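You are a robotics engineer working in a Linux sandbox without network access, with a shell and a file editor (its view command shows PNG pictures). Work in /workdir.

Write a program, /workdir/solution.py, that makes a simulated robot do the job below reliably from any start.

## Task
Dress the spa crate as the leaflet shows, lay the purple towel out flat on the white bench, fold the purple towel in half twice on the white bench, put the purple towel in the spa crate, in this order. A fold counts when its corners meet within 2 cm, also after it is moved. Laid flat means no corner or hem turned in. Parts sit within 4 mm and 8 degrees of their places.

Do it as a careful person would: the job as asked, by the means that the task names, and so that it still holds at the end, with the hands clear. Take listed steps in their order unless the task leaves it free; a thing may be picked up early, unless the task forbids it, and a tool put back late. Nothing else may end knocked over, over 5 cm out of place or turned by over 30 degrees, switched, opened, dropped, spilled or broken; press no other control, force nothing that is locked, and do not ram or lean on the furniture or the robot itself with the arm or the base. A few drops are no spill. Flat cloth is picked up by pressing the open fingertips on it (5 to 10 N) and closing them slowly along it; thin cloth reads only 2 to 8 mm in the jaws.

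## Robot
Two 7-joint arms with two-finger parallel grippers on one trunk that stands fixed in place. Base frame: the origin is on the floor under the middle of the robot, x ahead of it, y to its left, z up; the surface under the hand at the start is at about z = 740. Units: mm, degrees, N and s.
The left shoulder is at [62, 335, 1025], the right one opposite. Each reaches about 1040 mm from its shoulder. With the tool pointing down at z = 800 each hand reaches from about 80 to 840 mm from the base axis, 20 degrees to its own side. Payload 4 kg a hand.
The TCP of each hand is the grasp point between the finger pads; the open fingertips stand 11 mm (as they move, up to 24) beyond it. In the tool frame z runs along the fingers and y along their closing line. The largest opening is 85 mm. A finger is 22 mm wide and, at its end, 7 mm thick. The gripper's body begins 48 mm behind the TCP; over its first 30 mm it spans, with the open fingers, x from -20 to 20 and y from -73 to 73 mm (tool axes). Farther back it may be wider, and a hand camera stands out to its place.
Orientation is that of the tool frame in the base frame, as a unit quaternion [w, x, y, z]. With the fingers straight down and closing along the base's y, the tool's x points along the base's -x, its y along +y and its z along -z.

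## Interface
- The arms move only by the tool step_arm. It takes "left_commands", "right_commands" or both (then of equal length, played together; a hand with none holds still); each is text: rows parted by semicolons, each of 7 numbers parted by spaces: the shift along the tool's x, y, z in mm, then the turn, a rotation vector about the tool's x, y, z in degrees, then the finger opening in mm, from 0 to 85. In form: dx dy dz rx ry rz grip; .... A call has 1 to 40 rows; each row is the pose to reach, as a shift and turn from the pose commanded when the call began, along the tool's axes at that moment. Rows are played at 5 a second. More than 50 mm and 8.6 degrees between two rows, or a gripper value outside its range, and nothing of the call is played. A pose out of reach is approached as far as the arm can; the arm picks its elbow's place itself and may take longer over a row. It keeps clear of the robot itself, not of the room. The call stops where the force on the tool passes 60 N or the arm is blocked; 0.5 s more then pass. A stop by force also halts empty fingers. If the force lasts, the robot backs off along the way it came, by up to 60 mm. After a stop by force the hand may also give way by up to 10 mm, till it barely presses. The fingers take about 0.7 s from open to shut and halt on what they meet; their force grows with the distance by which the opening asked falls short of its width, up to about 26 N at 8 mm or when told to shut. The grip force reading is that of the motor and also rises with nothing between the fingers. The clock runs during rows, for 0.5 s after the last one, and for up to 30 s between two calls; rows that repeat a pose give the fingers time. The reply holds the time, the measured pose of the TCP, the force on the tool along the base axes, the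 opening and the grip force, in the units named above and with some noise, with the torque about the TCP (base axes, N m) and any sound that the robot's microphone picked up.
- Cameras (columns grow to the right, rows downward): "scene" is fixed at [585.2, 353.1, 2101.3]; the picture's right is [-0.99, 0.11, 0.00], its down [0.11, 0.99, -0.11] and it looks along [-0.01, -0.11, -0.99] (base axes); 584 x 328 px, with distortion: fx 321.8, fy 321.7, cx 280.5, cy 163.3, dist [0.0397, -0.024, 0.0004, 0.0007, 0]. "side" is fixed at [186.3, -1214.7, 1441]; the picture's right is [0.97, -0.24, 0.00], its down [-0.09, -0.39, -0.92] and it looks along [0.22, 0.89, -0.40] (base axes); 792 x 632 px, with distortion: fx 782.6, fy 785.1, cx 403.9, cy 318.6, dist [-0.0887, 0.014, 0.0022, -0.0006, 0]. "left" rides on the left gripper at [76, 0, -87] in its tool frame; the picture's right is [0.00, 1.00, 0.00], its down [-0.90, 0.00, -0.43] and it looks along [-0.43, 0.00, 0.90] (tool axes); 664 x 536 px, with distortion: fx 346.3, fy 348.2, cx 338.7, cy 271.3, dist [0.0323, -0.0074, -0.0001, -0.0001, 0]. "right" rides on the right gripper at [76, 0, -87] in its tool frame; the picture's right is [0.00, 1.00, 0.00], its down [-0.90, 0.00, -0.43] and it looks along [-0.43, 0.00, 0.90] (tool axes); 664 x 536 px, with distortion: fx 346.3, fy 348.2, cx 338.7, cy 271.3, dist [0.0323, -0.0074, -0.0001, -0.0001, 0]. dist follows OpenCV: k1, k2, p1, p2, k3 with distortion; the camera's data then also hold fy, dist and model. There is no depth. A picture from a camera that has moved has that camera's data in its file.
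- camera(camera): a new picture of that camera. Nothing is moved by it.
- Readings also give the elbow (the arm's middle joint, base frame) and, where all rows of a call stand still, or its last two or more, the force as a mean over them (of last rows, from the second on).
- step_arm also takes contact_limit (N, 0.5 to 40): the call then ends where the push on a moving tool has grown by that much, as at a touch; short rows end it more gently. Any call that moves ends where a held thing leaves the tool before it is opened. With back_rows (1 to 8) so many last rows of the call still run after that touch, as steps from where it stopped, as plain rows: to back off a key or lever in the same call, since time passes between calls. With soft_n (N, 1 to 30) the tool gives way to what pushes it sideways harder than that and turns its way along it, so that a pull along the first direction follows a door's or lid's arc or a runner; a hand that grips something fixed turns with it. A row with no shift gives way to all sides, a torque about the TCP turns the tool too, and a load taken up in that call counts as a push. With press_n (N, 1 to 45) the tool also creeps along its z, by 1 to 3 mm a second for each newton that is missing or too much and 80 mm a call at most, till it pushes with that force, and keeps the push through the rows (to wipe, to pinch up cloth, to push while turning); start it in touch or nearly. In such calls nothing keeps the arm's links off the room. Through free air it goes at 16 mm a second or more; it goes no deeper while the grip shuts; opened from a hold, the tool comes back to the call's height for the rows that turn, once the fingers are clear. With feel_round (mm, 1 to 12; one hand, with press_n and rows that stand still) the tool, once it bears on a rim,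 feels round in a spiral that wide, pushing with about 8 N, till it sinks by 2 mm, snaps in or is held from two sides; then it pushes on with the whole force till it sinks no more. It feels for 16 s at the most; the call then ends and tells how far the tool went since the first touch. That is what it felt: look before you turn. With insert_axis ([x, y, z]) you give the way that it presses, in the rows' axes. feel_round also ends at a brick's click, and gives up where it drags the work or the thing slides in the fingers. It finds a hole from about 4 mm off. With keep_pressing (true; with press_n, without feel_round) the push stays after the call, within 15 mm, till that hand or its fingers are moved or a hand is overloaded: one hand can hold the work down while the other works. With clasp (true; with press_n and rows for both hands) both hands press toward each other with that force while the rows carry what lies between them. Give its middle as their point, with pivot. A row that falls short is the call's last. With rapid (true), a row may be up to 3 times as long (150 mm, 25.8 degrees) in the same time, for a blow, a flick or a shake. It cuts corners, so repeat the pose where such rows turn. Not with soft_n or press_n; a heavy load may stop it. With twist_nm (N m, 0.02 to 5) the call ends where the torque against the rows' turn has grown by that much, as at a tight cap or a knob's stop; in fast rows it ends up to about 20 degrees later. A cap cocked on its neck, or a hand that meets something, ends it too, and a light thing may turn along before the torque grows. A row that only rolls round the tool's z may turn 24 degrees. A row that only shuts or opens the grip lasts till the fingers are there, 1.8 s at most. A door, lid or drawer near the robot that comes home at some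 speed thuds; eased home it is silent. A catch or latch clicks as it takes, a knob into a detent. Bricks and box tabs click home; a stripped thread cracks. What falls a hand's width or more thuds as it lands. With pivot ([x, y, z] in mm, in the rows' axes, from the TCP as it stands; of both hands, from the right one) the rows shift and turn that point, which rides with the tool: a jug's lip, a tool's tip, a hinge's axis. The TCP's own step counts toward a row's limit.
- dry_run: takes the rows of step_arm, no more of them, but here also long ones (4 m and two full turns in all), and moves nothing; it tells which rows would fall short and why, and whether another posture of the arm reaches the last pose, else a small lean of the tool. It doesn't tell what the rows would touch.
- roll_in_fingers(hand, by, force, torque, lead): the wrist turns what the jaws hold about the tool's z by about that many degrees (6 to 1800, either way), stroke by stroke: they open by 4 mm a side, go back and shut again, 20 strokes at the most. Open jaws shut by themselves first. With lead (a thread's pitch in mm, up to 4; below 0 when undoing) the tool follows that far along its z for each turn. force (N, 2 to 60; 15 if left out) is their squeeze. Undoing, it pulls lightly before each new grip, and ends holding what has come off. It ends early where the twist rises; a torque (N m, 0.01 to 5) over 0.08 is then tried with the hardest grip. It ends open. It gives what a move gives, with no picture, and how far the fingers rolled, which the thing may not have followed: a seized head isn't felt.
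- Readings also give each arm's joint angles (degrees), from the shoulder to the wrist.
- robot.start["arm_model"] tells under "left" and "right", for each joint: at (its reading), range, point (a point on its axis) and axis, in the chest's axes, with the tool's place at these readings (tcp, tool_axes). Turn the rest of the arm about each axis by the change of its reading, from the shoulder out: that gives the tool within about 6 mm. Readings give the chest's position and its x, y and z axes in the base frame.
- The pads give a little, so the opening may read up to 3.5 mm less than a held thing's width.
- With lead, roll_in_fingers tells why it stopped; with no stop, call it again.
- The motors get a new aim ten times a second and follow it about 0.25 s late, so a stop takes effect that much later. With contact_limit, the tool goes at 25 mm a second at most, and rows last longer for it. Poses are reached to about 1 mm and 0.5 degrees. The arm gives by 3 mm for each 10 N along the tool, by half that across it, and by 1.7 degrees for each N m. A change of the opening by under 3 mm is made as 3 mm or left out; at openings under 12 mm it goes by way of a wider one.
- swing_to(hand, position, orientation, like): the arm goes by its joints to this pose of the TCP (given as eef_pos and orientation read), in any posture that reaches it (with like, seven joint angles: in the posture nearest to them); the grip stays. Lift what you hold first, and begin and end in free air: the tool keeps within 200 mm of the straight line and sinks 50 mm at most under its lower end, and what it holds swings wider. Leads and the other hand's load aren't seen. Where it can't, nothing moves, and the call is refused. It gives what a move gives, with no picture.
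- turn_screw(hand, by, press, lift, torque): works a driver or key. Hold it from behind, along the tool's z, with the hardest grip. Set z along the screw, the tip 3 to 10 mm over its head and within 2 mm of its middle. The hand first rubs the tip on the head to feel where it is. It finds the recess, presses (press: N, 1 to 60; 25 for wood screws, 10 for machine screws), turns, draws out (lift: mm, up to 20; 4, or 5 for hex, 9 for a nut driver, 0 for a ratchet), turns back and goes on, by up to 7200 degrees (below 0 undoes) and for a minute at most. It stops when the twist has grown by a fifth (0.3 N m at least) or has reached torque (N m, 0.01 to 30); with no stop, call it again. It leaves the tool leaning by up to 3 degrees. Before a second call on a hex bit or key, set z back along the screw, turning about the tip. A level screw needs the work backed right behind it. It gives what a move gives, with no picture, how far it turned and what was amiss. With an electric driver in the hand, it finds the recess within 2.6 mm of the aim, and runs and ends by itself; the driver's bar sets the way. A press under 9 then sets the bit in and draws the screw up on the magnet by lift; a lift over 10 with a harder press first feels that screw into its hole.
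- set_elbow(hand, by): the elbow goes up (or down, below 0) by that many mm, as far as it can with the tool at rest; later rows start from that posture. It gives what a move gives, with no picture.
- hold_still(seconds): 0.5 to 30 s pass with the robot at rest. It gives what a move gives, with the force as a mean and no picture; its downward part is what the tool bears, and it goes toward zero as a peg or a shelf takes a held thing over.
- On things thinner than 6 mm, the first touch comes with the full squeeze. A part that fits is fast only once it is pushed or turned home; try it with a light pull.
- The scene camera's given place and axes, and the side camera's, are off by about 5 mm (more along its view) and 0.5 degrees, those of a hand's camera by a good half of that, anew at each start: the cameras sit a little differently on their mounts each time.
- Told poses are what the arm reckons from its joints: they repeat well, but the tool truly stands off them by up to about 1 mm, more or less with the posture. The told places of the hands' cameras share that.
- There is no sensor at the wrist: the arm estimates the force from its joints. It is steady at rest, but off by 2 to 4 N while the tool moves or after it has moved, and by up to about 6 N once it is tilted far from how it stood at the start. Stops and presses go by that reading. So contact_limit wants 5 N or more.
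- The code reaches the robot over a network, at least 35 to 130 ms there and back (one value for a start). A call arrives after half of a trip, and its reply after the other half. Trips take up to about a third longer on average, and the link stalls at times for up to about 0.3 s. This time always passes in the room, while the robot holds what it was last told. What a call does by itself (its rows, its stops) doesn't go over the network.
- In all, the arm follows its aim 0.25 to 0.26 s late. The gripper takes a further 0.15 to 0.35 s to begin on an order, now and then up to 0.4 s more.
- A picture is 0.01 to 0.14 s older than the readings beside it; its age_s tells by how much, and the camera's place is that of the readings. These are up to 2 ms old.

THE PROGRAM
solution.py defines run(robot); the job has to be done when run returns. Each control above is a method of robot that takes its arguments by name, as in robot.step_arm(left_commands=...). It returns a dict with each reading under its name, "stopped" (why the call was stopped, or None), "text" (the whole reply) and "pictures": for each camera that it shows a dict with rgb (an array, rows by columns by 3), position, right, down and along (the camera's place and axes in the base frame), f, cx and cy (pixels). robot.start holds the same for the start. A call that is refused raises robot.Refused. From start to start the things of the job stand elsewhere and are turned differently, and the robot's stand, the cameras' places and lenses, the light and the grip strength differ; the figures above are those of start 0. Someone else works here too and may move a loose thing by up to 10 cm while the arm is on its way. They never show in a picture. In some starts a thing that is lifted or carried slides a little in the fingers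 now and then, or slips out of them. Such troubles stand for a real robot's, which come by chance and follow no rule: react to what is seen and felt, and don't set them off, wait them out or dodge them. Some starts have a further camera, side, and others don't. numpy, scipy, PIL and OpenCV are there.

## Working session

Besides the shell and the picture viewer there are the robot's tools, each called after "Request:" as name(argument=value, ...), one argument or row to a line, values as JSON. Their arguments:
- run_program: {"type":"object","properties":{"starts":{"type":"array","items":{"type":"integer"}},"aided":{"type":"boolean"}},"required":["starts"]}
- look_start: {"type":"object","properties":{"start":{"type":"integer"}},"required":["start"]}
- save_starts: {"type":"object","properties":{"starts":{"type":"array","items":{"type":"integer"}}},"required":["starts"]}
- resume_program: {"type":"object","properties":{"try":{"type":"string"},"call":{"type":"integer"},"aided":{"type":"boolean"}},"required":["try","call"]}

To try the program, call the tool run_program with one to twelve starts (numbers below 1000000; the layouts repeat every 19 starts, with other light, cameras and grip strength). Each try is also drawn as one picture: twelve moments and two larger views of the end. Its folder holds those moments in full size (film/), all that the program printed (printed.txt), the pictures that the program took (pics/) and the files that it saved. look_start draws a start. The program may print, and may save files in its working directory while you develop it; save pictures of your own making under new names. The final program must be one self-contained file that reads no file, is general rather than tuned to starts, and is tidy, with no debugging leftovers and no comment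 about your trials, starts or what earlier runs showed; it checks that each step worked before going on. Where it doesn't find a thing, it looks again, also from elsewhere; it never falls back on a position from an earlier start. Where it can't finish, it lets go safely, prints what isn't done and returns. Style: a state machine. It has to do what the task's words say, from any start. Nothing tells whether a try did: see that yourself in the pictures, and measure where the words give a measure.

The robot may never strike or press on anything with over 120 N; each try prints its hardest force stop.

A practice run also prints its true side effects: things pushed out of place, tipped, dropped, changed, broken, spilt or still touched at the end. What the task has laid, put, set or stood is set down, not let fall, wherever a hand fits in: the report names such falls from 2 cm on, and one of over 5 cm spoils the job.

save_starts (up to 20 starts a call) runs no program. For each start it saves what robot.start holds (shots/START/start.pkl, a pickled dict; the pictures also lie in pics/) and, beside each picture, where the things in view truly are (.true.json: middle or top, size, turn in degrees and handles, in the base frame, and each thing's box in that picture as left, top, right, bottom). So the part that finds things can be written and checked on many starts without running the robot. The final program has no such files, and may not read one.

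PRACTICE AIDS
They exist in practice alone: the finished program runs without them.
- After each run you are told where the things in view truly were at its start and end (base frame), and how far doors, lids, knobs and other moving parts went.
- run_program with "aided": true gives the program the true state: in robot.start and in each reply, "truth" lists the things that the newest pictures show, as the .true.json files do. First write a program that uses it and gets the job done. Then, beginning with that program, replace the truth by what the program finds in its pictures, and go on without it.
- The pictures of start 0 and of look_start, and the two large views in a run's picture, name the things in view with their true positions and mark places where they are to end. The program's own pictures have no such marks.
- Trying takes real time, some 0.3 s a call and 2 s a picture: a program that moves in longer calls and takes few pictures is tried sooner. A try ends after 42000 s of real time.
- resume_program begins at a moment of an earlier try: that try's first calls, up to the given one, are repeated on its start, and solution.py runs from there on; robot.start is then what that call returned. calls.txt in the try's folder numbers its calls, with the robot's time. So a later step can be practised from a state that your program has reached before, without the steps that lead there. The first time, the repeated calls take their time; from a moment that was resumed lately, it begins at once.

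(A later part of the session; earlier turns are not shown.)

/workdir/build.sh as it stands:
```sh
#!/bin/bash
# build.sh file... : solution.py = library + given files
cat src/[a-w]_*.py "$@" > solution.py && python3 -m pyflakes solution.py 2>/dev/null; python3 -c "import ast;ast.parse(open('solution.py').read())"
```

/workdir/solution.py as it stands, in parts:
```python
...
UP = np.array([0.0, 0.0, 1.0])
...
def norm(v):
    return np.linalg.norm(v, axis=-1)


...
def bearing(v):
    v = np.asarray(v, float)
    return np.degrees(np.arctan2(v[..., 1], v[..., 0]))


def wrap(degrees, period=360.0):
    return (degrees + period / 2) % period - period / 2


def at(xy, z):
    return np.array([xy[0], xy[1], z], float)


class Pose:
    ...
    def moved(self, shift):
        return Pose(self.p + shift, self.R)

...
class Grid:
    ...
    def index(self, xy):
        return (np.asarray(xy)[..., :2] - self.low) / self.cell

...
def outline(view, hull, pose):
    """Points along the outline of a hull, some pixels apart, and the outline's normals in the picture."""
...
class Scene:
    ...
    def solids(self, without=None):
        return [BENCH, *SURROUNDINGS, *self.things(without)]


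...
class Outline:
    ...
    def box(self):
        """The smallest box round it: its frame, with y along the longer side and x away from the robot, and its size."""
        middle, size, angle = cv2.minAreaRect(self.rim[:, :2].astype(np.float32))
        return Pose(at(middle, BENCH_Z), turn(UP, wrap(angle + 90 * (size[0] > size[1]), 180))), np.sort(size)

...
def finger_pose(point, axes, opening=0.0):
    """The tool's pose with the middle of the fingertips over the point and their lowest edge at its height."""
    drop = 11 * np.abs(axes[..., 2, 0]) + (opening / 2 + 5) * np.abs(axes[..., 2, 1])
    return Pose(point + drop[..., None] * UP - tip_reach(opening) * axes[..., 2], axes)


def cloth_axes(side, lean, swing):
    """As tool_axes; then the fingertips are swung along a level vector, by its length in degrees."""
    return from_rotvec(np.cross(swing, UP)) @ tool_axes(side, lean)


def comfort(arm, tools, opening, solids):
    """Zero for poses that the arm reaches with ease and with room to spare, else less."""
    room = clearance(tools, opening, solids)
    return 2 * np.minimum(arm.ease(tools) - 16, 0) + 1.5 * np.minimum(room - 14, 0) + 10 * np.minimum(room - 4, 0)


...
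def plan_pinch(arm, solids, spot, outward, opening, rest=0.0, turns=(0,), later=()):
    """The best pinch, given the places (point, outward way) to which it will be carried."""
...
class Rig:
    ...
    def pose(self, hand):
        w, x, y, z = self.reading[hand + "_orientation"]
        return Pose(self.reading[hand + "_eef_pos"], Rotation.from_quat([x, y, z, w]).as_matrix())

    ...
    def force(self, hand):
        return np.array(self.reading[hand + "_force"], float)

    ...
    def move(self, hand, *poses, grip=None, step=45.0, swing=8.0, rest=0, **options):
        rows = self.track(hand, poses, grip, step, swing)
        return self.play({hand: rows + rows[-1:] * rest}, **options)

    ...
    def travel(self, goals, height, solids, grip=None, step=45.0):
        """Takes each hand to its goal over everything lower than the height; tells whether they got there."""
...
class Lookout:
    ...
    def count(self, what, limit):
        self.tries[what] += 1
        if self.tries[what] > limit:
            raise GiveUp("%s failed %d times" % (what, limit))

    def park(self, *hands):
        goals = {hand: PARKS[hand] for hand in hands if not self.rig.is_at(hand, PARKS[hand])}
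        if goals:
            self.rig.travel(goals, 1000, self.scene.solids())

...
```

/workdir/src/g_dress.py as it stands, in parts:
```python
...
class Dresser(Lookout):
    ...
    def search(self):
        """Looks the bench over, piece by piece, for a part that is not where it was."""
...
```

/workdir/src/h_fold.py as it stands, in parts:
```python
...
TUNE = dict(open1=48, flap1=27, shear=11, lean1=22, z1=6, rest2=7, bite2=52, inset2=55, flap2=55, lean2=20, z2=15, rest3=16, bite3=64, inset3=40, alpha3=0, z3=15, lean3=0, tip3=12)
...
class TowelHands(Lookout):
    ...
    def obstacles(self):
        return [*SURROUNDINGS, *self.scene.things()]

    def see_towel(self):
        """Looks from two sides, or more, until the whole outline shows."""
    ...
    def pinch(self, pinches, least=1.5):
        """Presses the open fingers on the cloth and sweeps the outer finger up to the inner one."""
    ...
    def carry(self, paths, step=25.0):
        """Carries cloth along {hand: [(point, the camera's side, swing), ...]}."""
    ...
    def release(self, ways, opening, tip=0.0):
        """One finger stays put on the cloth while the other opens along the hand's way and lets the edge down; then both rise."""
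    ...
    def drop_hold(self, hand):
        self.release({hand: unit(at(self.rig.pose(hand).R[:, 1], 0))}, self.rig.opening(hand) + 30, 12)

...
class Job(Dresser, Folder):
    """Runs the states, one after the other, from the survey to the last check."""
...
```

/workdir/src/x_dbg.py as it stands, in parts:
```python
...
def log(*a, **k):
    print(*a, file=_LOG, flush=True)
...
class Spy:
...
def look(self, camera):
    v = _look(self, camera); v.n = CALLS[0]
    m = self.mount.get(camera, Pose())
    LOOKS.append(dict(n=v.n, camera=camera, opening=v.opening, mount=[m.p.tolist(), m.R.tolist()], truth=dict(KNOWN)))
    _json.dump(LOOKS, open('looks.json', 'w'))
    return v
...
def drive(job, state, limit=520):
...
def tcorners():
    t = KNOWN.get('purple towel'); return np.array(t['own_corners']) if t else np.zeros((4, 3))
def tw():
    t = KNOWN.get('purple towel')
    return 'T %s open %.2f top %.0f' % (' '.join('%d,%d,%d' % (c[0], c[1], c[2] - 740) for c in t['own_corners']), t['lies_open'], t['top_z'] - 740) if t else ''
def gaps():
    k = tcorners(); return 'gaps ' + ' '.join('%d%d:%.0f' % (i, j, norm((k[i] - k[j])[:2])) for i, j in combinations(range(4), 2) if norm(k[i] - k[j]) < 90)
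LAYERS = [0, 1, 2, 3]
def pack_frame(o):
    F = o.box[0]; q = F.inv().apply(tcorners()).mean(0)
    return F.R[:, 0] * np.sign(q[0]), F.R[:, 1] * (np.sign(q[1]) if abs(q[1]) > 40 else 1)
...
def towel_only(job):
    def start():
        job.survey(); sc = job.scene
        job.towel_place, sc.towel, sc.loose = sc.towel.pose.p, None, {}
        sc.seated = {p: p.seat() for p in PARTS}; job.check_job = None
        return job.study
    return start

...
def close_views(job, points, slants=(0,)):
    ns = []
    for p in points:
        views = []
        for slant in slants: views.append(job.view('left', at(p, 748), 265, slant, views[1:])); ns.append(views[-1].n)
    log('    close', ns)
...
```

```bash
cd /workdir && cat > work/s6.py <<'E'
import re,sys,numpy as np
for s in sys.argv[2:]:
    prev='';st={};tune='';sq=[];last='';pin=''
    for l in open('/workdir/runs/%s_start%s/log.txt'%(sys.argv[1],s)):
        l=l.strip(); m=re.match(r'(\w+) #(\d+) t=',l)
        if m: prev=m.group(1); st={}; sq=[]; n0=m.group(2)
        if l.startswith('TUNE'): tune=l[5:]
        if l.startswith('pinch'): pin=l.split(']',2)[-1][-22:]
        if l.startswith('square'): sq.append(re.sub(r'\.0|[\[ ]','',l.split('err')[-1]).replace('],',' ').replace(']',''))
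        if l.startswith('stage'): st[l.split()[1]]=l.split(None,3)[-1]
        if l.startswith('LOST') and prev in('fold_across','stow','bench_stow'): print(s,prev,'LOST',pin)
        m=re.search(r'(STRIP|PACK).*',l)
        if m:
            if prev=='fold_across' and 'gone' in st: print(s,'#'+n0,'F2',tune,last[5:].split(' z')[0],'| sq',sq[-1],'| gone',st['gone'].split(None,2)[-1],'=>',m.group(0))
            if prev in('stow','bench_stow') and 'held' in st: print('    ',prev[0],'#'+n0,tune,st['held'].split()[0],'=>',m.group(0))
            elif prev=='stow' and pin: print('     S','#'+n0,tune,pin[-6:],'=>',m.group(0))
            last=m.group(0); st={}; pin=''
E
python3 work/s6.py 025 1 4 3 5 6 8 9 11 12 14 17 18
```

```text
1 #291 F2 14  far +8,+9 near +27,-27 | sq 8,13 0,4 | gone (44,-53,1) (46,-27,10) (51,-54,-11) (43,-47,-14) => PACK 27  +7,+9 +6,+2 -19,+4 z [ 3.  6. 18. 27.]
4 #288 F2 26  far -0,+13 near +20,-16 | sq -2,8 -3,21 | gone (53,-46,-5) (51,-26,-1) (43,-58,-14) (30,-59,-16) => PACK 39  +0,+13 -10,+24 -31,+24 z [ 3.  5. 14. 18.]
3 #311 F2 14  far +8,+8 near +22,-8 | sq 7,12 -2,5 | gone (49,-54,-6) (34,-25,11) (50,-57,-13) (41,-49,-15) => PACK 35  +8,+8 +5,+7 -24,-7 z [ 3.  5. 12. 29.]
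5 #274 F2 26  far +1,+4 near +4,-8 | sq 1,4 2,5 | gone (68,-55,-1) (58,-49,1) (53,-60,-9) (49,-55,-18) => PACK 19  +5,+4 +0,+19 -6,+9 z [ 3. 12. 20. 22.]
     b #301 18 0 13 o13.6 => PACK 16  +7,-2 -1,+10 -4,-6 z [ 3.  9. 14. 23.]
     b #323 -15 15 10 o14.0 => PACK 16  +4,+2 -8,+13 -10,+4 z [ 3. 15. 13. 32.]
     S #340 0 12 22 [16.4] => PACK 37  -12,-1 -33,+2 -35,-13 z [ 8. 17. 22. 26.]
6 #283 F2 14  far +1,+5 near -4,-18 | sq 0,4 0,8 | gone (64,-54,-7) (52,-53,6) (50,-57,-9) (46,-54,-15) => PACK 18  +3,+4 +1,+18 -1,+6 z [ 4. 10. 12. 25.]
     b #309 -15 15 10 o14.5 => PACK 13  +4,+4 +3,+13 +3,+12 z [ 5. 10.  4. 31.]
     b #330 0 12 22 o15.5 => PACK 20  -1,+9 -4,+20 -3,+13 z [ 5.  8.  3. 27.]
     b #351 18 0 13 o15.2 => PACK 21  +1,-18 -6,-4 -6,-20 z [ 3. 10. 13. 25.]
     S #369 -15 15 10 [12.9] => PACK 23  +2,-23 -9,-4 -8,-19 z [11. 14. 21. 28.]
8 #237 F2 26  far +7,+8 near +6,-12 | sq 0,13 -7,6 | gone (44,-54,-4) (36,-46,3) (50,-59,-12) (42,-53,-15) => PACK 19  +6,+8 +1,+2 -7,-6 z [ 3.  6. 14. 21.]
     b #263 0 12 22 o12.8 => PACK 27  +2,+14 -2,+1 -6,-12 z [ 3.  4. 14. 21.]
     b #284 18 0 13 o14.3 => PACK 35  +4,+11 -5,-7 -10,-21 z [ 3.  5. 15. 22.]
     b #305 -15 15 10 o13.6 => PACK 27  +15,+7 +2,-1 +1,-16 z [15. 14. 37. 40.]
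     S #322 0 12 22 [14.7] => PACK 32  -2,+23 -23,+19 -26,+3 z [19. 16. 30. 40.]
9 #265 F2 14  far -5,+5 near +5,-7 | sq 5,7 -1,9 | gone (60,-46,1) (31,-51,3) (53,-46,-8) (50,-52,-15) => PACK 29  -6,+3 -6,+10 -1,-19 z [ 3. 10. 19. 21.]
     b #291 18 0 13 o12.0 => PACK 35  -8,+2 -10,+2 -3,-32 z [ 3. 10. 17. 22.]
     b #312 -15 15 10 o12.4 => PACK 28  -1,+1 -3,+3 +5,-24 z [ 3. 10. 16. 34.]
     S #329 0 12 22 [14.0] => PACK 26  -12,+8 -16,+8 -11,-16 z [ 8. 12. 17. 32.]
14 #272 F2 26  far -7,+18 near +9,-13 | sq 6,4 -2,21 | gone (64,-52,-17) (58,-43,0) (51,-50,-17) (34,-56,-18) => PACK 30  -6,+17 -4,+30 -13,+23 z [ 3.  4.  4. 21.]
     b #298 18 0 13 o13.6 => PACK 30  -18,+16 -16,+24 -24,+18 z [ 3.  7. 12. 21.]
     b #319 -15 15 10 o13.9 => PACK 27  -16,+10 -16,+18 -21,+18 z [ 3.  9. 10. 21.]
     S #336 0 12 22 [12.1] => PACK 144  +1,+131 -4,+144 -14,+143 z [ 9.  8. 11. 21.]
17 #268 F2 14  far -0,+8 near +9,-11 | sq -1,12 -0,6 | gone (59,-50,-9) (55,-41,-3) (46,-58,-14) (40,-59,-19) => PACK 23  -1,+6 -8,+19 -17,+15 z [ 3.  8. 13. 19.]
     b #294 -15 15 10 o12.2 => PACK 30  -1,+13 -10,+21 -17,+25 z [ 3.  6. 10. 24.]
     b #315 0 12 22 o13.3 => PACK 16  +0,+2 -11,+11 -13,+5 z [ 3.  9. 12. 20.]
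     b #337 18 0 13 o13.7 => PACK 19  +2,-6 -12,+6 -15,-1 z [ 3.  8. 13. 21.]
     S #354 -15 15 10 [14.8] => PACK 23  +7,-9 -11,+3 -16,-3 z [ 8. 12. 12. 29.]
18 #239 F2 26  far -10,+8 near +10,-14 | sq 10,12 1,17 | gone (75,-43,-19) (65,-39,-4) (52,-47,-17) (42,-52,-19) => PACK 35  -4,+10 -5,+34 -10,+24 z [ 3.  5.  3. 18.]
     b #265 0 12 22 o12.2 => PACK 32  +2,+12 +3,+31 +5,+20 z [ 3.  3.  3. 14.]
     b #286 18 0 13 o14.1 => PACK 35  -2,+13 -1,+35 -3,+20 z [ 3.  3.  4. 16.]
     b #307 -15 15 10 o12.8 => PACK 34  +2,+14 +5,+32 +4,+34 z [11.  7.  3. 32.]
     S #324 0 12 22 [13.4] => PACK 31  +11,+7 +15,+27 +19,+7 z [ 8.  9.  8. 22.]
```

```bash
cd /workdir && cp exp.py work/exp025.py && sed -i 's/^TUNE = .*/TUNE = dict(open1=48, flap1=27, shear=11, lean1=16, z1=6, rest2=7, bite2=52, inset2=55, flap2=55, lean2=14, z2=15, rest3=16, bite3=64, inset3=40, alpha3=0, z3=10, lean3=-15, tip3=15)/' src/h_fold.py && cat > exp.py <<'E'
def run(robot):
    K = [1, 4, 3, 5, 6, 8, 9, 11, 7, 14, 17, 18].index(START)
    job = Job(Spy(robot)); N = Counter(); rig = job.rig; arm = rig.arms['left']; rng = np.random.default_rng(K)
    f1, f2, f3 = job.fold_lengthwise, job.fold_across, job.stow
    TUNE.update(flap1=22, flap2=45, shear=8)
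    def truth(ids):
        rig.look('left'); return tcorners()[LAYERS][ids]
    def show(k, k0, x, y):
        return '[' + ' '.join('%+.0f,%+.0f' % (d @ x, d @ y) for d in [k[0] - k0[0], *(k[1:] - k[0])]) + ' z' + ','.join('%.0f' % v for v in k[:, 2] - 740) + ']'
    def slide(tag, ids, x, y, start, way, dist, z, axis, opening=0, swing=0):
        """axis: the closing line's direction."""
        opts = [(comfort(arm, finger_pose(at(start, 748), cloth_axes(bearing(axis) + f, 0, swing * way), opening), opening + 5, job.obstacles()) - 0.02 * abs(wrap(bearing(axis) + f - bearing(rig.pose('left').R[:, 0]))) - 0.05 * abs(wrap(bearing(axis) + f)), f) for f in (90, -90)]
        side = bearing(axis) + max(opts)[1]
        tool = finger_pose(at(start, 740 + z), cloth_axes(side, 0, swing * way), opening)
        near = norm((rig.pose('left').p - tool.p)[:2]) < 140
        if not rig.travel({'left': tool.moved(45 * UP)}, 810 if near else 850, job.scene.solids(), opening): log('  TRIAL no way'); return
        k0 = truth(ids); f0 = rig.force('left')[2]
        rig.move('left', tool.moved(14 * UP), tool.moved(5 * UP), tool, step=16, rest=1); f1_ = rig.force('left')[2]
        rig.move('left', tool.moved(dist * way), step=4, rest=1); k1 = truth(ids)
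        end = tool.moved(dist * way)
        rig.move('left', *([end.moved(-5 * way), end.moved(-10 * way + 5 * UP)] if tag[0] == 'P' else [end.moved(4 * UP)]), end.moved(-10 * way * (tag[0] == 'P') + 50 * UP), step=14)
        k2 = truth(ids)
        log('  TRIAL #%d' % CALLS[0], tag, 'z%g' % z, 'd%.0f' % dist, 'f%.1f' % (f1_ - f0), show(k0, k0, x, y), show(k1, k0, x, y), show(k2, k0, x, y))
    def push(name, ids, x, y, out, along):
        n = K + N['P' + name]; N['P' + name] += 1; k = tcorners()[LAYERS][ids]; kind = n % 5
        z, axis, opening, swing, half, inset = ((1.5, out, 0, 0, 7, 18), (1.5, along, 0, 0, 11, 14), (1.5, along, 55, 0, 11, 45), (1.5, out, 0, -25, 8, 18), (7, out, 0, 0, 7, 18))[kind]
        over = ((k - k[0]) @ out).max()
        start = k[0] + (over + 3 + half + 9) * out + (((k - k[0]) @ along).min() - inset) * along
        slide('P%d%s' % (kind, name), ids, x, y, start, -out, over + 9 + 6, z, axis, opening, swing)
    def drag(name, ids, x, y, way, heights):
        n = K + N['D' + name]; N['D' + name] += 1; k = tcorners()[LAYERS][ids]; two = n // 4 % 2
        slide('D%s%s' % (name, 'o' * two), ids, x, y, k[-1] - 28 * x - (28 + 25 * two) * y, way, 14, heights[n % 4], y, 50 * two)
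    def adjust(name, ids, x, y, out, along, z, rest, bite, inset, goal, z_end, opening):
        k = tcorners()[LAYERS][ids]; top = k[-1] if len(ids) == 2 else k[2:].mean(0)
        spot = at(top - bite * out - inset * along, 740 + z); job.see_towel() if False else None
        p = plan_pinch(arm, job.obstacles(), spot, out, opening, rest); job.outline.mismatch = lambda *a: 0
        k0 = k
        try:
            job.pinch({'left': p}); o = rig.opening('left'); shift = at(goal - top, 0); lean = (0, 12)[(K + N['A']) % 2]; N['A'] += 1
            job.carry({'left': [(at(spot + shift - b * out, 740 + h), p.side, s * lean * out) for b, h, s in ((8, z_end + 28, 0.6), (0, z_end + 11, 1), (0, z_end, 1))]}, 18)
            job.release({'left': out}, bite + 9)
        except Lost:
            log('  TRIAL', 'A' + name, 'lost'); job.drop_hold('left'); truth(ids); return
        k2 = truth(ids); log('  TRIAL #%d' % CALLS[0], 'A' + name, 'lean%d' % lean, 'o%.1f' % o, 'want %+.0f,%+.0f' % ((goal - k0[0]) @ x, (goal - k0[0]) @ y), show(k0, k0, x, y), show(k2, k0, x, y))
    def fold_across():
        if N['strip']: return f2()
        N['strip'] = 1; ahead, left = job.outline.box[0].R.T[:2]; job.park('right')
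        for ids, y in (([3, 2], -left), ([0, 1], left)):
            t0, last = rig.robot.t, ''
            while rig.robot.t < t0 + 85 and rig.robot.t < 560:
                k = tcorners()[LAYERS][ids]; d = k[1] - k[0]
                if abs(d @ ahead) > 45 or abs(d @ y) > 40: break
                if d @ ahead > 8 and last[-2:] != 'PP': push('s', ids, ahead, y, ahead, y); last += 'P'
                elif d @ ahead > 8: drag('s-x', ids, ahead, y, -ahead, (7.5, 9, 10.5, 12)); last += 'M'
                elif last[-2:] == 'DD': adjust('s', ids, ahead, y, ahead, y, 8, 0, 37, 24, k[0] + 19 * ahead + (d @ y) * y, 6, 48); last += 'A'
                else: drag('s+x', ids, ahead, y, ahead, (7.5, 9, 10.5, 12)); last += 'D'
            k = tcorners()[LAYERS][ids]; d = k[1] - k[0]
            if d @ y > 7 and K % 2: push('sy', ids, ahead, y, y, ahead)
            else: drag('s+y' if d @ y < 0 else 's-y', ids, ahead, y, y * (1 if d @ y < 0 else -1), (7.5, 9, 10.5, 12))
        return job.study
    def trials(name, seconds, floor):
        x, y = pack_frame(job.outline); ids = [0, 1, 2, 3]; t0, last = rig.robot.t, ''
        while rig.robot.t < t0 + seconds and rig.robot.t < 760:
            k = tcorners()[LAYERS]; d = k - k[0]
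            if norm(d[:, :2]).max() > 60: break
            if (d @ y).max() > 9 and last[-2:] != 'PP': push('py', ids, x, y, y, x); last += 'P'
            elif (d @ x).max() > 8 and last[-1:] != 'X' and last.count('X') < 3: push('px', ids, x, y, x, y); last += 'X'
            elif last[-2:] == 'DD': adjust('p', ids, x, y, y, x, 14, 3, 52, 45, k[0] + 18 * y + 3 * x, 15, 65); last += 'A'
            else:
                way = (('p+y', y), ('p+x', x))[int(d[3] @ x < d[3] @ y)]; drag(way[0], ids, x, y, way[1], (15, 18, 20.5, 23)); last += 'D'
    def stow():
        trials('p', 150, 0); close_views(job, [tcorners().mean(0)], (0,))
    job.fold_across, job.stow = fold_across, stow
    drive(job, towel_only(job), 740); log('END t=%.0f' % job.rig.robot.t, tw(), gaps())
E
./build.sh src/x_dbg.py exp.py && python3 -c "import solution" && rm -f log.txt; python3 -m pyflakes solution.py 2>/dev/null | head
```

```text
(no output)
```

Request:
run_program(
  starts=[1,4,3,5,6,8,9,11,7,14,17,18],
  aided=true,
)

```text
start 1: the program ran to its end; ended at 742 s after 280 calls; force stops 0; side effects: none; picture: runs/026_start1/film.png
truly, at the start (base frame, mm): spa crate middle [498.0, 94.0, 758.0], turned 95.0 degrees; citrus lotion bottle middle [818.0, -87.0, 795.0], turned 10.0 degrees; bath salts jar middle [661.0, -314.0, 774.0], turned -65.0 degrees; guest soap middle [423.0, -134.0, 779.0], turned 36.0 degrees; red votive candle middle [723.0, -12.0, 765.0], turned 146.0 degrees; yellow clip bow middle [450.0, -218.0, 761.0], turned -7.0 degrees; purple towel middle [600.0, 444.0, 760.0], its own corners [[485.0, 409.0, 745.0], [581.0, 363.0, 746.0], [748.0, 367.0, 748.0], [516.0, 456.0, 783.0]], 28% lying open; white bench top [588.0, 190.0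, 740.0], turned -90.0 degrees; spa crate top [496.0, 124.0, 745.0], turned 95.0 degrees; tulle frill middle [339.0, -638.0, 971.0]; tulle frill middle [337.0, -670.0, 975.0]; lilac gift bag back handle middle [545.0, -727.0, 1002.0], turned -91.0 degrees; lilac gift bag front handle middle [510.0, -736.0, 997.0], turned -89.0 degrees; fern gift bag back handle middle [317.0, -650.0, 1009.0], turned -90.0 degrees; peony gift bag back handle middle [472.0, -755.0, 1022.0], turned -92.0 degrees; bottle cap middle [442.0, -730.0, 914.0], turned -80.0 degrees
truly, at the end (base frame, mm): spa crate middle [498.0, 94.0, 758.0], turned 95.0 degrees; citrus lotion bottle middle [818.0, -87.0, 795.0], turned 10.0 degrees; bath salts jar middle [661.0, -314.0, 774.0], turned -65.0 degrees; guest soap middle [423.0, -134.0, 779.0], turned 36.0 degrees; red votive candle middle [723.0, -12.0, 765.0], turned 146.0 degrees; yellow clip bow middle [450.0, -218.0, 761.0], turned -7.0 degrees; purple towel middle [510.0, 498.0, 746.0], its own corners [[565.0, 290.0, 751.0], [537.0, 282.0, 743.0], [596.0, 692.0, 743.0], [595.0, 699.0, 754.0]], 52% lying open; white bench top [588.0, 190.0, 740.0], turned -90.0 degrees; spa crate top [496.0, 124.0, 745.0], turned 95.0 degrees; tulle frill middle [339.0, -638.0, 971.0]; fern gift bag back handle middle [317.0, -650.0, 1009.0], turned -90.0 degrees; fern gift bag front handle middle [271.0, -655.0, 1003.0], turned -88.0 degrees; bottle cap middle [294.0, -616.0, 914.0], turned -83.0 degrees; tulle frill middle [337.0, -670.0, 975.0]; fern gift bow middle [253.0, -659.0, 986.0], turned -88.0 degrees; clear cap middle [300.0, -691.0, 934.0], turned -85.0 degrees

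start 4: the program ran to its end; ended at 388 s after 212 calls; force stops 0; side effects: none; picture: runs/026_start4/film.png
truly, at the start (base frame, mm): spa crate middle [501.0, 67.0, 758.0], turned -89.0 degrees; citrus lotion bottle middle [596.0, -131.0, 803.0], turned 123.0 degrees; bath salts jar middle [412.0, -246.0, 774.0], turned 99.0 degrees; guest soap middle [803.0, -233.0, 774.0], turned -106.0 degrees; red votive candle middle [790.0, -160.0, 760.0], turned 89.0 degrees; yellow clip bow middle [766.0, -312.0, 753.0], turned 151.0 degrees; purple towel middle [608.0, 366.0, 762.0], its own corners [[510.0, 312.0, 746.0], [622.0, 290.0, 743.0], [737.0, 286.0, 746.0], [544.0, 382.0, 783.0]], 27% lying open; white bench top [588.0, 190.0, 740.0], turned -90.0 degrees; spa crate top [501.0, 37.0, 745.0], turned -89.0 degrees; tulle frill middle [339.0, -638.0, 971.0]; lilac gift bag back handle middle [545.0, -727.0, 1002.0], turned -91.0 degrees; fern gift bag back handle middle [317.0, -650.0, 1009.0], turned -90.0 degrees; tulle frill middle [337.0, -670.0, 975.0]; lilac gift bag front handle middle [510.0, -736.0, 997.0], turned -89.0 degrees; peony gift bag back handle middle [472.0, -755.0, 1022.0], turned -92.0 degrees; lilac gift bow middle [492.0, -754.0, 1000.0], turned -89.0 degrees
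truly, at the end (base frame, mm): spa crate middle [501.0, 67.0, 758.0], turned -89.0 degrees; citrus lotion bottle middle [596.0, -131.0, 803.0], turned 123.0 degrees; bath salts jar middle [412.0, -246.0, 774.0], turned 99.0 degrees; guest soap middle [803.0, -233.0, 774.0], turned -106.0 degrees; red votive candle middle [790.0, -160.0, 760.0], turned 89.0 degrees; yellow clip bow middle [766.0, -312.0, 753.0], turned 151.0 degrees; purple towel middle [518.0, 532.0, 754.0], its own corners [[590.0, 613.0, 777.0], [544.0, 567.0, 765.0], [589.0, 610.0, 743.0], [595.0, 625.0, 746.0]], 25% lying open; white bench top [588.0, 190.0, 740.0], turned -90.0 degrees; spa crate top [501.0, 37.0, 745.0], turned -89.0 degrees; tulle frill middle [339.0, -638.0, 971.0]; fern gift bag back handle middle [317.0, -650.0, 1009.0], turned -90.0 degrees; fern gift bag front handle middle [271.0, -655.0, 1003.0], turned -88.0 degrees; bottle cap middle [294.0, -616.0, 914.0], turned -83.0 degrees; tulle frill middle [337.0, -670.0, 975.0]; fern gift bow middle [253.0, -659.0, 986.0], turned -88.0 degrees; lilac gift bag back handle middle [545.0, -727.0, 1002.0], turned -91.0 degrees

start 3: the program ran to its end; ended at 650 s after 423 calls; force stops 0; side effects: none; picture: runs/026_start3/film.png
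truly, at the start (base frame, mm): spa crate middle [651.0, 79.0, 758.0], turned 90.0 degrees; citrus lotion bottle middle [755.0, -160.0, 795.0], turned 143.0 degrees; bath salts jar middle [494.0, -299.0, 763.0], turned 7.0 degrees; guest soap middle [390.0, 45.0, 774.0], turned -88.0 degrees; red votive candle middle [713.0, -283.0, 765.0], turned 96.0 degrees; yellow clip bow middle [446.0, -121.0, 761.0], turned -153.0 degrees; purple towel middle [633.0, 405.0, 759.0], its own corners [[519.0, 386.0, 745.0], [604.0, 336.0, 744.0], [734.0, 266.0, 743.0], [549.0, 428.0, 800.0]], 29% lying open; white bench top [588.0, 190.0, 740.0], turned -90.0 degrees; spa crate top [651.0, 109.0, 745.0], turned 90.0 degrees; spa goods board middle [492.0, -172.0, 753.0], turned -80.0 degrees
truly, at the end (base frame, mm): spa crate middle [651.0, 79.0, 758.0], turned 90.0 degrees; citrus lotion bottle middle [755.0, -160.0, 795.0], turned 143.0 degrees; bath salts jar middle [494.0, -299.0, 763.0], turned 7.0 degrees; guest soap middle [390.0, 45.0, 774.0], turned -88.0 degrees; red votive candle middle [713.0, -283.0, 765.0], turned 96.0 degrees; yellow clip bow middle [446.0, -121.0, 761.0], turned -153.0 degrees; purple towel middle [592.0, 498.0, 752.0], its own corners [[688.0, 568.0, 753.0], [694.0, 571.0, 744.0], [692.0, 546.0, 746.0], [687.0, 553.0, 743.0]], 27% lying open; white bench top [588.0, 190.0, 740.0], turned -90.0 degrees; spa crate top [651.0, 109.0, 745.0], turned 90.0 degrees; tulle frill middle [339.0, -638.0, 971.0]; fern gift bag back handle middle [317.0, -650.0, 1009.0], turned -90.0 degrees; fern gift bag front handle middle [271.0, -655.0, 1003.0], turned -88.0 degrees; bottle cap middle [294.0, -616.0, 914.0], turned -83.0 degrees; tulle frill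 middle [338.0, -669.0, 975.0]; fern gift bow middle [253.0, -659.0, 986.0], turned -88.0 degrees; clear cap middle [300.0, -691.0, 934.0], turned -85.0 degrees

start 5: the program ran to its end; ended at 661 s after 431 calls; force stops 0; side effects: none; picture: runs/026_start5/film.png
truly, at the start (base frame, mm): spa crate middle [538.0, 99.0, 758.0], turned -170.0 degrees; citrus lotion bottle middle [817.0, -119.0, 795.0], turned -86.0 degrees; bath salts jar middle [507.0, -303.0, 774.0], turned -117.0 degrees; guest soap middle [748.0, -211.0, 753.0], turned 119.0 degrees; red votive candle middle [599.0, -242.0, 773.0], turned 50.0 degrees; yellow clip bow middle [410.0, -170.0, 753.0], turned -28.0 degrees; purple towel middle [524.0, 422.0, 761.0], its own corners [[434.0, 364.0, 745.0], [543.0, 347.0, 746.0], [653.0, 344.0, 746.0], [454.0, 388.0, 809.0]], 27% lying open; white bench top [588.0, 190.0, 740.0], turned -90.0 degrees; spa crate top [508.0, 94.0, 745.0], turned -170.0 degrees; spa goods board middle [574.0, -174.0, 753.0], turned -90.0 degrees; spa crate leaflet middle [842.0, 230.0, 873.0], turned -88.0 degrees
truly, at the end (base frame, mm): spa crate middle [538.0, 99.0, 758.0], turned -170.0 degrees; citrus lotion bottle middle [817.0, -119.0, 795.0], turned -86.0 degrees; bath salts jar middle [507.0, -303.0, 774.0], turned -117.0 degrees; guest soap middle [748.0, -211.0, 753.0], turned 119.0 degrees; red votive candle middle [599.0, -242.0, 773.0], turned 50.0 degrees; yellow clip bow middle [410.0, -170.0, 753.0], turned -28.0 degrees; purple towel middle [574.0, 524.0, 752.0], its own corners [[660.0, 608.0, 747.0], [661.0, 608.0, 755.0], [651.0, 590.0, 743.0], [659.0, 597.0, 744.0]], 26% lying open; white bench top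 [588.0, 190.0, 740.0], turned -90.0 degrees; spa crate top [508.0, 94.0, 745.0], turned -170.0 degrees; tulle frill middle [339.0, -638.0, 971.0]; fern gift bag back handle middle [317.0, -650.0, 1009.0], turned -90.0 degrees; fern gift bag front handle middle [271.0, -655.0, 1003.0], turned -88.0 degrees; bottle cap middle [294.0, -616.0, 914.0], turned -83.0 degrees; tulle frill middle [338.0, -669.0, 975.0]; fern gift bow middle [253.0, -659.0, 986.0], turned -88.0 degrees; clear cap middle [300.0, -691.0, 934.0], turned -85.0 degrees

start 6: the program ran to its end; ended at 686 s after 417 calls; force stops 0; side effects: none; picture: runs/026_start6/film.png
truly, at the start (base frame, mm): spa crate middle [567.0, 72.0, 758.0], turned 86.0 degrees; citrus lotion bottle middle [577.0, -231.0, 803.0], turned 145.0 degrees; bath salts jar middle [707.0, -215.0, 782.0], turned -74.0 degrees; guest soap middle [717.0, -339.0, 774.0], turned 52.0 degrees; red votive candle middle [496.0, -279.0, 765.0], turned -77.0 degrees; yellow clip bow middle [828.0, -115.0, 753.0], turned 54.0 degrees; purple towel middle [601.0, 453.0, 761.0], its own corners [[499.0, 402.0, 745.0], [607.0, 373.0, 747.0], [726.0, 360.0, 747.0], [523.0, 429.0, 789.0]], 28% lying open; white bench top [588.0, 190.0, 740.0], turned -90.0 degrees; spa crate top [570.0, 102.0, 745.0], turned 86.0 degrees; tulle frill middle [339.0, -638.0, 971.0]; tulle frill middle [338.0, -669.0, 975.0]; fern gift bag back handle middle [317.0, -650.0, 1009.0], turned -90.0 degrees; lilac gift bag back handle middle [545.0, -727.0, 1002.0], turned -91.0 degrees; peony gift bag back handle middle [472.0, -755.0, 1022.0], turned -92.0 degrees; lilac gift bag front handle middle [510.0, -736.0, 997.0],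 turned -89.0 degrees; lilac gift bow middle [492.0, -754.0, 1000.0], turned -89.0 degrees
truly, at the end (base frame, mm): spa crate middle [567.0, 72.0, 758.0], turned 86.0 degrees; citrus lotion bottle middle [577.0, -231.0, 803.0], turned 145.0 degrees; bath salts jar middle [707.0, -215.0, 782.0], turned -74.0 degrees; guest soap middle [717.0, -339.0, 774.0], turned 52.0 degrees; red votive candle middle [496.0, -279.0, 765.0], turned -77.0 degrees; yellow clip bow middle [828.0, -115.0, 753.0], turned 54.0 degrees; purple towel middle [610.0, 508.0, 752.0], its own corners [[674.0, 609.0, 751.0], [672.0, 621.0, 743.0], [673.0, 593.0, 747.0], [668.0, 596.0, 743.0]], 26% lying open; white bench top [588.0, 190.0, 740.0], turned -90.0 degrees; spa crate top [570.0, 102.0, 745.0], turned 86.0 degrees; tulle frill middle [339.0, -638.0, 971.0]; fern gift bag back handle middle [317.0, -650.0, 1009.0], turned -90.0 degrees; fern gift bag front handle middle [271.0, -655.0, 1003.0], turned -88.0 degrees; bottle cap middle [294.0, -616.0, 914.0], turned -83.0 degrees; tulle frill middle [338.0, -669.0, 975.0]; fern gift bow middle [253.0, -659.0, 986.0], turned -88.0 degrees; lilac gift bag back handle middle [545.0, -727.0, 1002.0], turned -91.0 degrees

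start 8: the program ran to its end; ended at 617 s after 415 calls; force stops 0; side effects: none; picture: runs/026_start8/film.png
truly, at the start (base frame, mm): spa crate middle [499.0, 97.0, 758.0], turned -168.0 degrees; citrus lotion bottle middle [772.0, -220.0, 795.0], turned -117.0 degrees; bath salts jar middle [371.0, -160.0, 774.0], turned -128.0 degrees; guest soap middle [643.0, -95.0, 774.0], turned -12.0 degrees; red votive candle middle [587.0, -321.0, 760.0], turned -7.0 degrees; yellow clip bow middle [669.0, -173.0, 761.0], turned 85.0 degrees; purple towel middle [621.0, 445.0, 760.0], its own corners [[511.0, 452.0, 743.0], [581.0, 376.0, 747.0], [682.0, 303.0, 743.0], [550.0, 483.0, 803.0]], 26% lying open; white bench top [588.0, 190.0, 740.0], turned -90.0 degrees; spa crate top [469.0, 91.0, 745.0], turned -168.0 degrees; tulle frill middle [339.0, -638.0, 971.0]; lilac gift bag back handle middle [545.0, -727.0, 1002.0], turned -91.0 degrees; lilac gift bag front handle middle [510.0, -736.0, 997.0], turned -89.0 degrees; tulle frill middle [337.0, -670.0, 975.0]; fern gift bag back handle middle [317.0, -650.0, 1009.0], turned -90.0 degrees; peony gift bag back handle middle [472.0, -755.0, 1022.0], turned -92.0 degrees; lilac gift bow middle [492.0, -754.0, 1000.0], turned -89.0 degrees
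truly, at the end (base frame, mm): spa crate middle [499.0, 97.0, 758.0], turned -168.0 degrees; citrus lotion bottle middle [772.0, -220.0, 795.0], turned -117.0 degrees; bath salts jar middle [371.0, -160.0, 774.0], turned -128.0 degrees; guest soap middle [643.0, -95.0, 774.0], turned -12.0 degrees; red votive candle middle [587.0, -321.0, 760.0], turned -7.0 degrees; yellow clip bow middle [669.0, -173.0, 761.0], turned 85.0 degrees; purple towel middle [504.0, 528.0, 752.0], its own corners [[566.0, 638.0, 745.0], [556.0, 631.0, 759.0], [567.0, 614.0, 743.0], [574.0, 625.0, 746.0]], 27% lying open; white bench top [588.0, 190.0, 740.0], turned -90.0 degrees; spa crate top [469.0, 91.0, 745.0], turned -168.0 degrees; tulle frill middle [339.0, -638.0, 971.0]; fern gift bag back handle middle [317.0, -650.0, 1009.0], turned -90.0 degrees; fern gift bag front handle middle [271.0, -655.0, 1003.0], turned -88.0 degrees; tulle frill middle [337.0, -670.0, 975.0]; fern gift bow middle [253.0, -659.0, 986.0], turned -88.0 degrees; lilac gift bag back handle middle [545.0, -727.0, 1002.0], turned -91.0 degrees; peony gift bag back handle middle [472.0, -755.0, 1022.0], turned -92.0 degrees

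start 9: the program ran to its end; ended at 625 s after 414 calls; force stops 0; side effects: none; picture: runs/026_start9/film.png
truly, at the start (base frame, mm): spa crate middle [583.0, 104.0, 758.0], turned -162.0 degrees; citrus lotion bottle middle [582.0, -335.0, 795.0], turned 45.0 degrees; bath salts jar middle [307.0, -133.0, 774.0], turned 136.0 degrees; guest soap middle [487.0, -143.0, 782.0], turned 59.0 degrees; red votive candle middle [796.0, -135.0, 765.0], turned 148.0 degrees; yellow clip bow middle [658.0, -160.0, 761.0], turned -77.0 degrees; purple towel middle [612.0, 439.0, 762.0], its own corners [[518.0, 379.0, 745.0], [625.0, 362.0, 745.0], [746.0, 364.0, 743.0], [544.0, 397.0, 800.0]], 26% lying open; white bench top [588.0, 190.0, 740.0], turned -90.0 degrees; spa crate top [554.0, 95.0, 745.0], turned -162.0 degrees; spa goods board middle [588.0, -163.0, 753.0], turned -91.0 degrees
truly, at the end (base frame, mm): spa crate middle [583.0, 104.0, 758.0], turned -162.0 degrees; citrus lotion bottle middle [582.0, -335.0, 795.0], turned 45.0 degrees; bath salts jar middle [307.0, -133.0, 774.0], turned 136.0 degrees; guest soap middle [487.0, -143.0, 782.0], turned 59.0 degrees; red votive candle middle [796.0, -135.0, 765.0], turned 148.0 degrees; yellow clip bow middle [658.0, -160.0, 761.0], turned -77.0 degrees; purple towel middle [544.0, 538.0, 752.0], its own corners [[625.0, 629.0, 759.0], [625.0, 637.0, 743.0], [628.0, 615.0, 747.0], [615.0, 616.0, 743.0]], 27% lying open; white bench top [588.0, 190.0, 740.0], turned -90.0 degrees; spa crate top [554.0, 95.0, 745.0], turned -162.0 degrees; tulle frill middle [339.0, -638.0, 971.0]; fern gift bag back handle middle [317.0, -650.0, 1009.0], turned -90.0 degrees; fern gift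 bag front handle middle [271.0, -655.0, 1003.0], turned -88.0 degrees; tulle frill middle [337.0, -670.0, 975.0]; fern gift bow middle [253.0, -659.0, 986.0], turned -88.0 degrees; lilac gift bag back handle middle [545.0, -727.0, 1002.0], turned -91.0 degrees; lilac gift bag front handle middle [510.0, -736.0, 997.0], turned -89.0 degrees

start 11: the program ran to its end; ended at 711 s after 431 calls; force stops 0; side effects: none; picture: runs/026_start11/film.png
truly, at the start (base frame, mm): spa crate middle [596.0, 105.0, 758.0], turned -180.0 degrees; citrus lotion bottle middle [809.0, -254.0, 795.0], turned -109.0 degrees; bath salts jar middle [656.0, -223.0, 782.0], turned -93.0 degrees; guest soap middle [506.0, -350.0, 774.0], turned 148.0 degrees; red votive candle middle [557.0, -243.0, 773.0], turned -154.0 degrees; yellow clip bow middle [588.0, -139.0, 761.0], turned -178.0 degrees; purple towel middle [640.0, 449.0, 762.0], its own corners [[521.0, 425.0, 746.0], [608.0, 371.0, 747.0], [755.0, 327.0, 747.0], [558.0, 469.0, 798.0]], 26% lying open; white bench top [588.0, 190.0, 740.0], turned -90.0 degrees; spa crate top [566.0, 105.0, 745.0], turned -180.0 degrees; spa goods board middle [578.0, -179.0, 753.0], turned -93.0 degrees; spa crate leaflet middle [876.0, 78.0, 873.0], turned -97.0 degrees
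truly, at the end (base frame, mm): spa crate middle [596.0, 105.0, 758.0], turned -180.0 degrees; citrus lotion bottle middle [809.0, -254.0, 795.0], turned -109.0 degrees; bath salts jar middle [656.0, -223.0, 782.0], turned -93.0 degrees; guest soap middle [506.0, -350.0, 774.0], turned 148.0 degrees; red votive candle middle [557.0, -243.0, 773.0], turned -154.0 degrees; yellow clip bow middle [588.0, -139.0, 761.0], turned -178.0 degrees; purple towel middle [630.0, 612.0, 753.0], its own corners [[689.0, 708.0, 743.0], [692.0, 709.0, 749.0], [677.0, 715.0, 751.0], [693.0, 713.0, 755.0]], 27% lying open; white bench top [588.0, 190.0, 740.0], turned -90.0 degrees; spa crate top [566.0, 105.0, 745.0], turned -180.0 degrees; tulle frill middle [339.0, -638.0, 971.0]; fern gift bag back handle middle [317.0, -650.0, 1009.0], turned -90.0 degrees; fern gift bag front handle middle [271.0, -655.0, 1003.0], turned -88.0 degrees; tulle frill middle [338.0, -669.0, 975.0]; fern gift bow middle [253.0, -659.0, 986.0], turned -88.0 degrees; lilac gift bag back handle middle [545.0, -727.0, 1002.0], turned -91.0 degrees; peony gift bag back handle middle [472.0, -755.0, 1022.0], turned -92.0 degrees

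start 7: the program ran to its end; ended at 617 s after 395 calls; force stops 0; side effects: none; picture: runs/026_start7/film.png
truly, at the start (base frame, mm): spa crate middle [532.0, 115.0, 758.0], turned 174.0 degrees; citrus lotion bottle middle [837.0, -261.0, 795.0], turned 25.0 degrees; bath salts jar middle [485.0, -171.0, 782.0], turned 45.0 degrees; guest soap middle [596.0, -172.0, 782.0], turned 60.0 degrees; red votive candle middle [521.0, -319.0, 760.0], turned 6.0 degrees; yellow clip bow middle [399.0, -246.0, 757.0], turned -130.0 degrees; purple towel middle [641.0, 438.0, 761.0], its own corners [[529.0, 401.0, 746.0], [618.0, 362.0, 745.0], [731.0, 318.0, 744.0], [563.0, 440.0, 800.0]], 27% lying open; white bench top [588.0, 190.0, 740.0], turned -90.0 degrees; spa crate top [501.0, 119.0, 745.0], turned 174.0 degrees; spa goods board middle [541.0, -202.0, 753.0], turned -84.0 degrees; spa crate leaflet middle [872.0, 327.0, 873.0], turned -95.0 degrees
truly, at the end (base frame, mm): spa crate middle [532.0, 115.0, 758.0], turned 174.0 degrees; citrus lotion bottle middle [837.0, -261.0, 795.0], turned 25.0 degrees; bath salts jar middle [485.0, -171.0, 782.0], turned 45.0 degrees; guest soap middle [596.0, -172.0, 782.0], turned 60.0 degrees; red votive candle middle [521.0, -319.0, 760.0], turned 6.0 degrees; yellow clip bow middle [399.0, -246.0, 757.0], turned -130.0 degrees; purple towel middle [553.0, 553.0, 752.0], its own corners [[655.0, 637.0, 743.0], [640.0, 634.0, 756.0], [642.0, 607.0, 743.0], [647.0, 611.0, 747.0]], 27% lying open; white bench top [588.0, 190.0, 740.0], turned -90.0 degrees; spa crate top [501.0, 119.0, 745.0], turned 174.0 degrees; tulle frill middle [339.0, -638.0, 971.0]; fern gift bag back handle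 middle [317.0, -650.0, 1009.0], turned -90.0 degrees; fern gift bag front handle middle [271.0, -655.0, 1003.0], turned -88.0 degrees; bottle cap middle [294.0, -616.0, 914.0], turned -83.0 degrees; tulle frill middle [338.0, -669.0, 975.0]; fern gift bow middle [253.0, -659.0, 986.0], turned -88.0 degrees; clear cap middle [300.0, -691.0, 934.0], turned -85.0 degrees

start 14: the program ran to its end; ended at 625 s after 411 calls; force stops 0; side effects: none; picture: runs/026_start14/film.png
truly, at the start (base frame, mm): spa crate middle [576.0, 109.0, 758.0], turned -113.0 degrees; citrus lotion bottle middle [344.0, -47.0, 795.0], turned 90.0 degrees; bath salts jar middle [626.0, -197.0, 782.0], turned -70.0 degrees; guest soap middle [528.0, -132.0, 782.0], turned 77.0 degrees; red votive candle middle [829.0, -180.0, 765.0], turned -45.0 degrees; yellow clip bow middle [418.0, -224.0, 753.0], turned 14.0 degrees; purple towel middle [558.0, 421.0, 761.0], its own corners [[448.0, 383.0, 745.0], [545.0, 341.0, 745.0], [692.0, 325.0, 743.0], [469.0, 436.0, 799.0]], 27% lying open; white bench top [588.0, 190.0, 740.0], turned -90.0 degrees; spa crate top [564.0, 81.0, 745.0], turned -113.0 degrees; spa goods board middle [583.0, -180.0, 753.0], turned -90.0 degrees
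truly, at the end (base frame, mm): spa crate middle [576.0, 109.0, 758.0], turned -113.0 degrees; citrus lotion bottle middle [344.0, -47.0, 795.0], turned 90.0 degrees; bath salts jar middle [626.0, -197.0, 782.0], turned -70.0 degrees; guest soap middle [528.0, -132.0, 782.0], turned 77.0 degrees; red votive candle middle [829.0, -180.0, 765.0], turned -45.0 degrees; yellow clip bow middle [418.0, -224.0, 753.0], turned 14.0 degrees; purple towel middle [550.0, 499.0, 752.0], its own corners [[668.0, 530.0, 752.0], [673.0, 530.0, 745.0], [656.0, 507.0, 749.0], [657.0, 514.0, 743.0]], 27% lying open; white bench top [588.0, 190.0, 740.0], turned -90.0 degrees; spa crate top [564.0, 81.0, 745.0], turned -113.0 degrees; tulle frill middle [339.0, -638.0, 971.0]; fern gift bag back handle middle [317.0, -650.0, 1009.0], turned -90.0 degrees; fern gift bag front handle middle [271.0, -655.0, 1003.0], turned -88.0 degrees; bottle cap middle [294.0, -616.0, 914.0], turned -83.0 degrees; tulle frill middle [338.0, -669.0, 975.0]; fern gift bow middle [253.0, -659.0, 986.0], turned -88.0 degrees; clear cap middle [300.0, -691.0, 934.0], turned -85.0 degrees

start 17: the program ran to its end; ended at 764 s after 360 calls; force stops 0; side effects: none; picture: runs/026_start17/film.png
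truly, at the start (base frame, mm): spa crate middle [592.0, 72.0, 758.0], turned 89.0 degrees; citrus lotion bottle middle [807.0, -184.0, 795.0], turned 47.0 degrees; bath salts jar middle [726.0, -138.0, 774.0], turned -45.0 degrees; guest soap middle [579.0, -128.0, 782.0], turned 123.0 degrees; red votive candle middle [706.0, -337.0, 765.0], turned 149.0 degrees; yellow clip bow middle [377.0, -81.0, 758.0], turned 6.0 degrees; purple towel middle [591.0, 449.0, 761.0], its own corners [[490.0, 392.0, 745.0], [599.0, 368.0, 745.0], [707.0, 364.0, 747.0], [517.0, 434.0, 781.0]], 28% lying open; white bench top [588.0, 190.0, 740.0], turned -90.0 degrees; spa crate top [593.0, 102.0, 745.0], turned 89.0 degrees; spa goods board middle [498.0, -165.0, 753.0], turned -98.0 degrees
truly, at the end (base frame, mm): spa crate middle [592.0, 72.0, 758.0], turned 89.0 degrees; citrus lotion bottle middle [807.0, -184.0, 795.0], turned 47.0 degrees; bath salts jar middle [726.0, -138.0, 774.0], turned -45.0 degrees; guest soap middle [579.0, -128.0, 782.0], turned 123.0 degrees; red votive candle middle [706.0, -337.0, 765.0], turned 149.0 degrees; yellow clip bow middle [377.0, -81.0, 758.0], turned 6.0 degrees; purple towel middle [543.0, 514.0, 752.0], its own corners [[618.0, 588.0, 743.0], [615.0, 597.0, 747.0], [615.0, 621.0, 743.0], [616.0, 615.0, 752.0]], 27% lying open; white bench top [588.0, 190.0, 740.0], turned -90.0 degrees; spa crate top [593.0, 102.0, 745.0], turned 89.0 degrees; tulle frill middle [339.0, -638.0, 971.0]; fern gift bag back handle middle [317.0, -650.0, 1009.0], turned -90.0 degrees; fern gift bag front handle middle [271.0, -655.0, 1003.0], turned -88.0 degrees; tulle frill middle [338.0, -669.0, 975.0]; fern gift bow middle [253.0, -659.0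, 986.0], turned -88.0 degrees; lilac gift bag back handle middle [545.0, -727.0, 1002.0], turned -91.0 degrees; peony gift bag back handle middle [472.0, -755.0, 1022.0], turned -92.0 degrees

start 18: the program ran to its end; ended at 648 s after 399 calls; force stops 0; side effects: none; picture: runs/026_start18/film.png
truly, at the start (base frame, mm): spa crate middle [646.0, 136.0, 758.0], turned 0.0 degrees; citrus lotion bottle middle [642.0, -56.0, 760.0], turned 116.0 degrees; bath salts jar middle [809.0, -111.0, 774.0], turned 173.0 degrees; guest soap middle [548.0, -180.0, 782.0], turned 20.0 degrees; red votive candle middle [705.0, -73.0, 765.0], turned -69.0 degrees; yellow clip bow middle [350.0, -134.0, 758.0], turned -124.0 degrees; purple towel middle [592.0, 451.0, 761.0], its own corners [[486.0, 412.0, 745.0], [587.0, 375.0, 744.0], [684.0, 346.0, 746.0], [519.0, 468.0, 790.0]], 26% lying open; white bench top [588.0, 190.0, 740.0], turned -90.0 degrees; spa crate top [676.0, 136.0, 745.0], turned 0.0 degrees; spa goods board middle [477.0, -121.0, 753.0], turned -83.0 degrees
truly, at the end (base frame, mm): spa crate middle [646.0, 136.0, 758.0], turned 0.0 degrees; citrus lotion bottle middle [642.0, -56.0, 760.0], turned 116.0 degrees; bath salts jar middle [809.0, -111.0, 774.0], turned 173.0 degrees; guest soap middle [548.0, -180.0, 782.0], turned 20.0 degrees; red votive candle middle [705.0, -73.0, 765.0], turned -69.0 degrees; yellow clip bow middle [350.0, -134.0, 758.0], turned -124.0 degrees; purple towel middle [475.0, 579.0, 752.0], its own corners [[570.0, 669.0, 749.0], [554.0, 668.0, 762.0], [558.0, 641.0, 743.0], [566.0, 650.0, 745.0]], 27% lying open; white bench top [588.0, 190.0, 740.0], turned -90.0 degrees;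 spa crate top [676.0, 136.0, 745.0], turned 0.0 degrees; tulle frill middle [339.0, -638.0, 971.0]; fern gift bag back handle middle [317.0, -650.0, 1009.0], turned -90.0 degrees; fern gift bag front handle middle [271.0, -655.0, 1003.0], turned -88.0 degrees; bottle cap middle [294.0, -616.0, 914.0], turned -83.0 degrees; tulle frill middle [337.0, -670.0, 975.0]; fern gift bow middle [253.0, -659.0, 986.0], turned -88.0 degrees; shower gel bottle middle [294.0, -616.0, 837.0], turned -83.0 degrees
```

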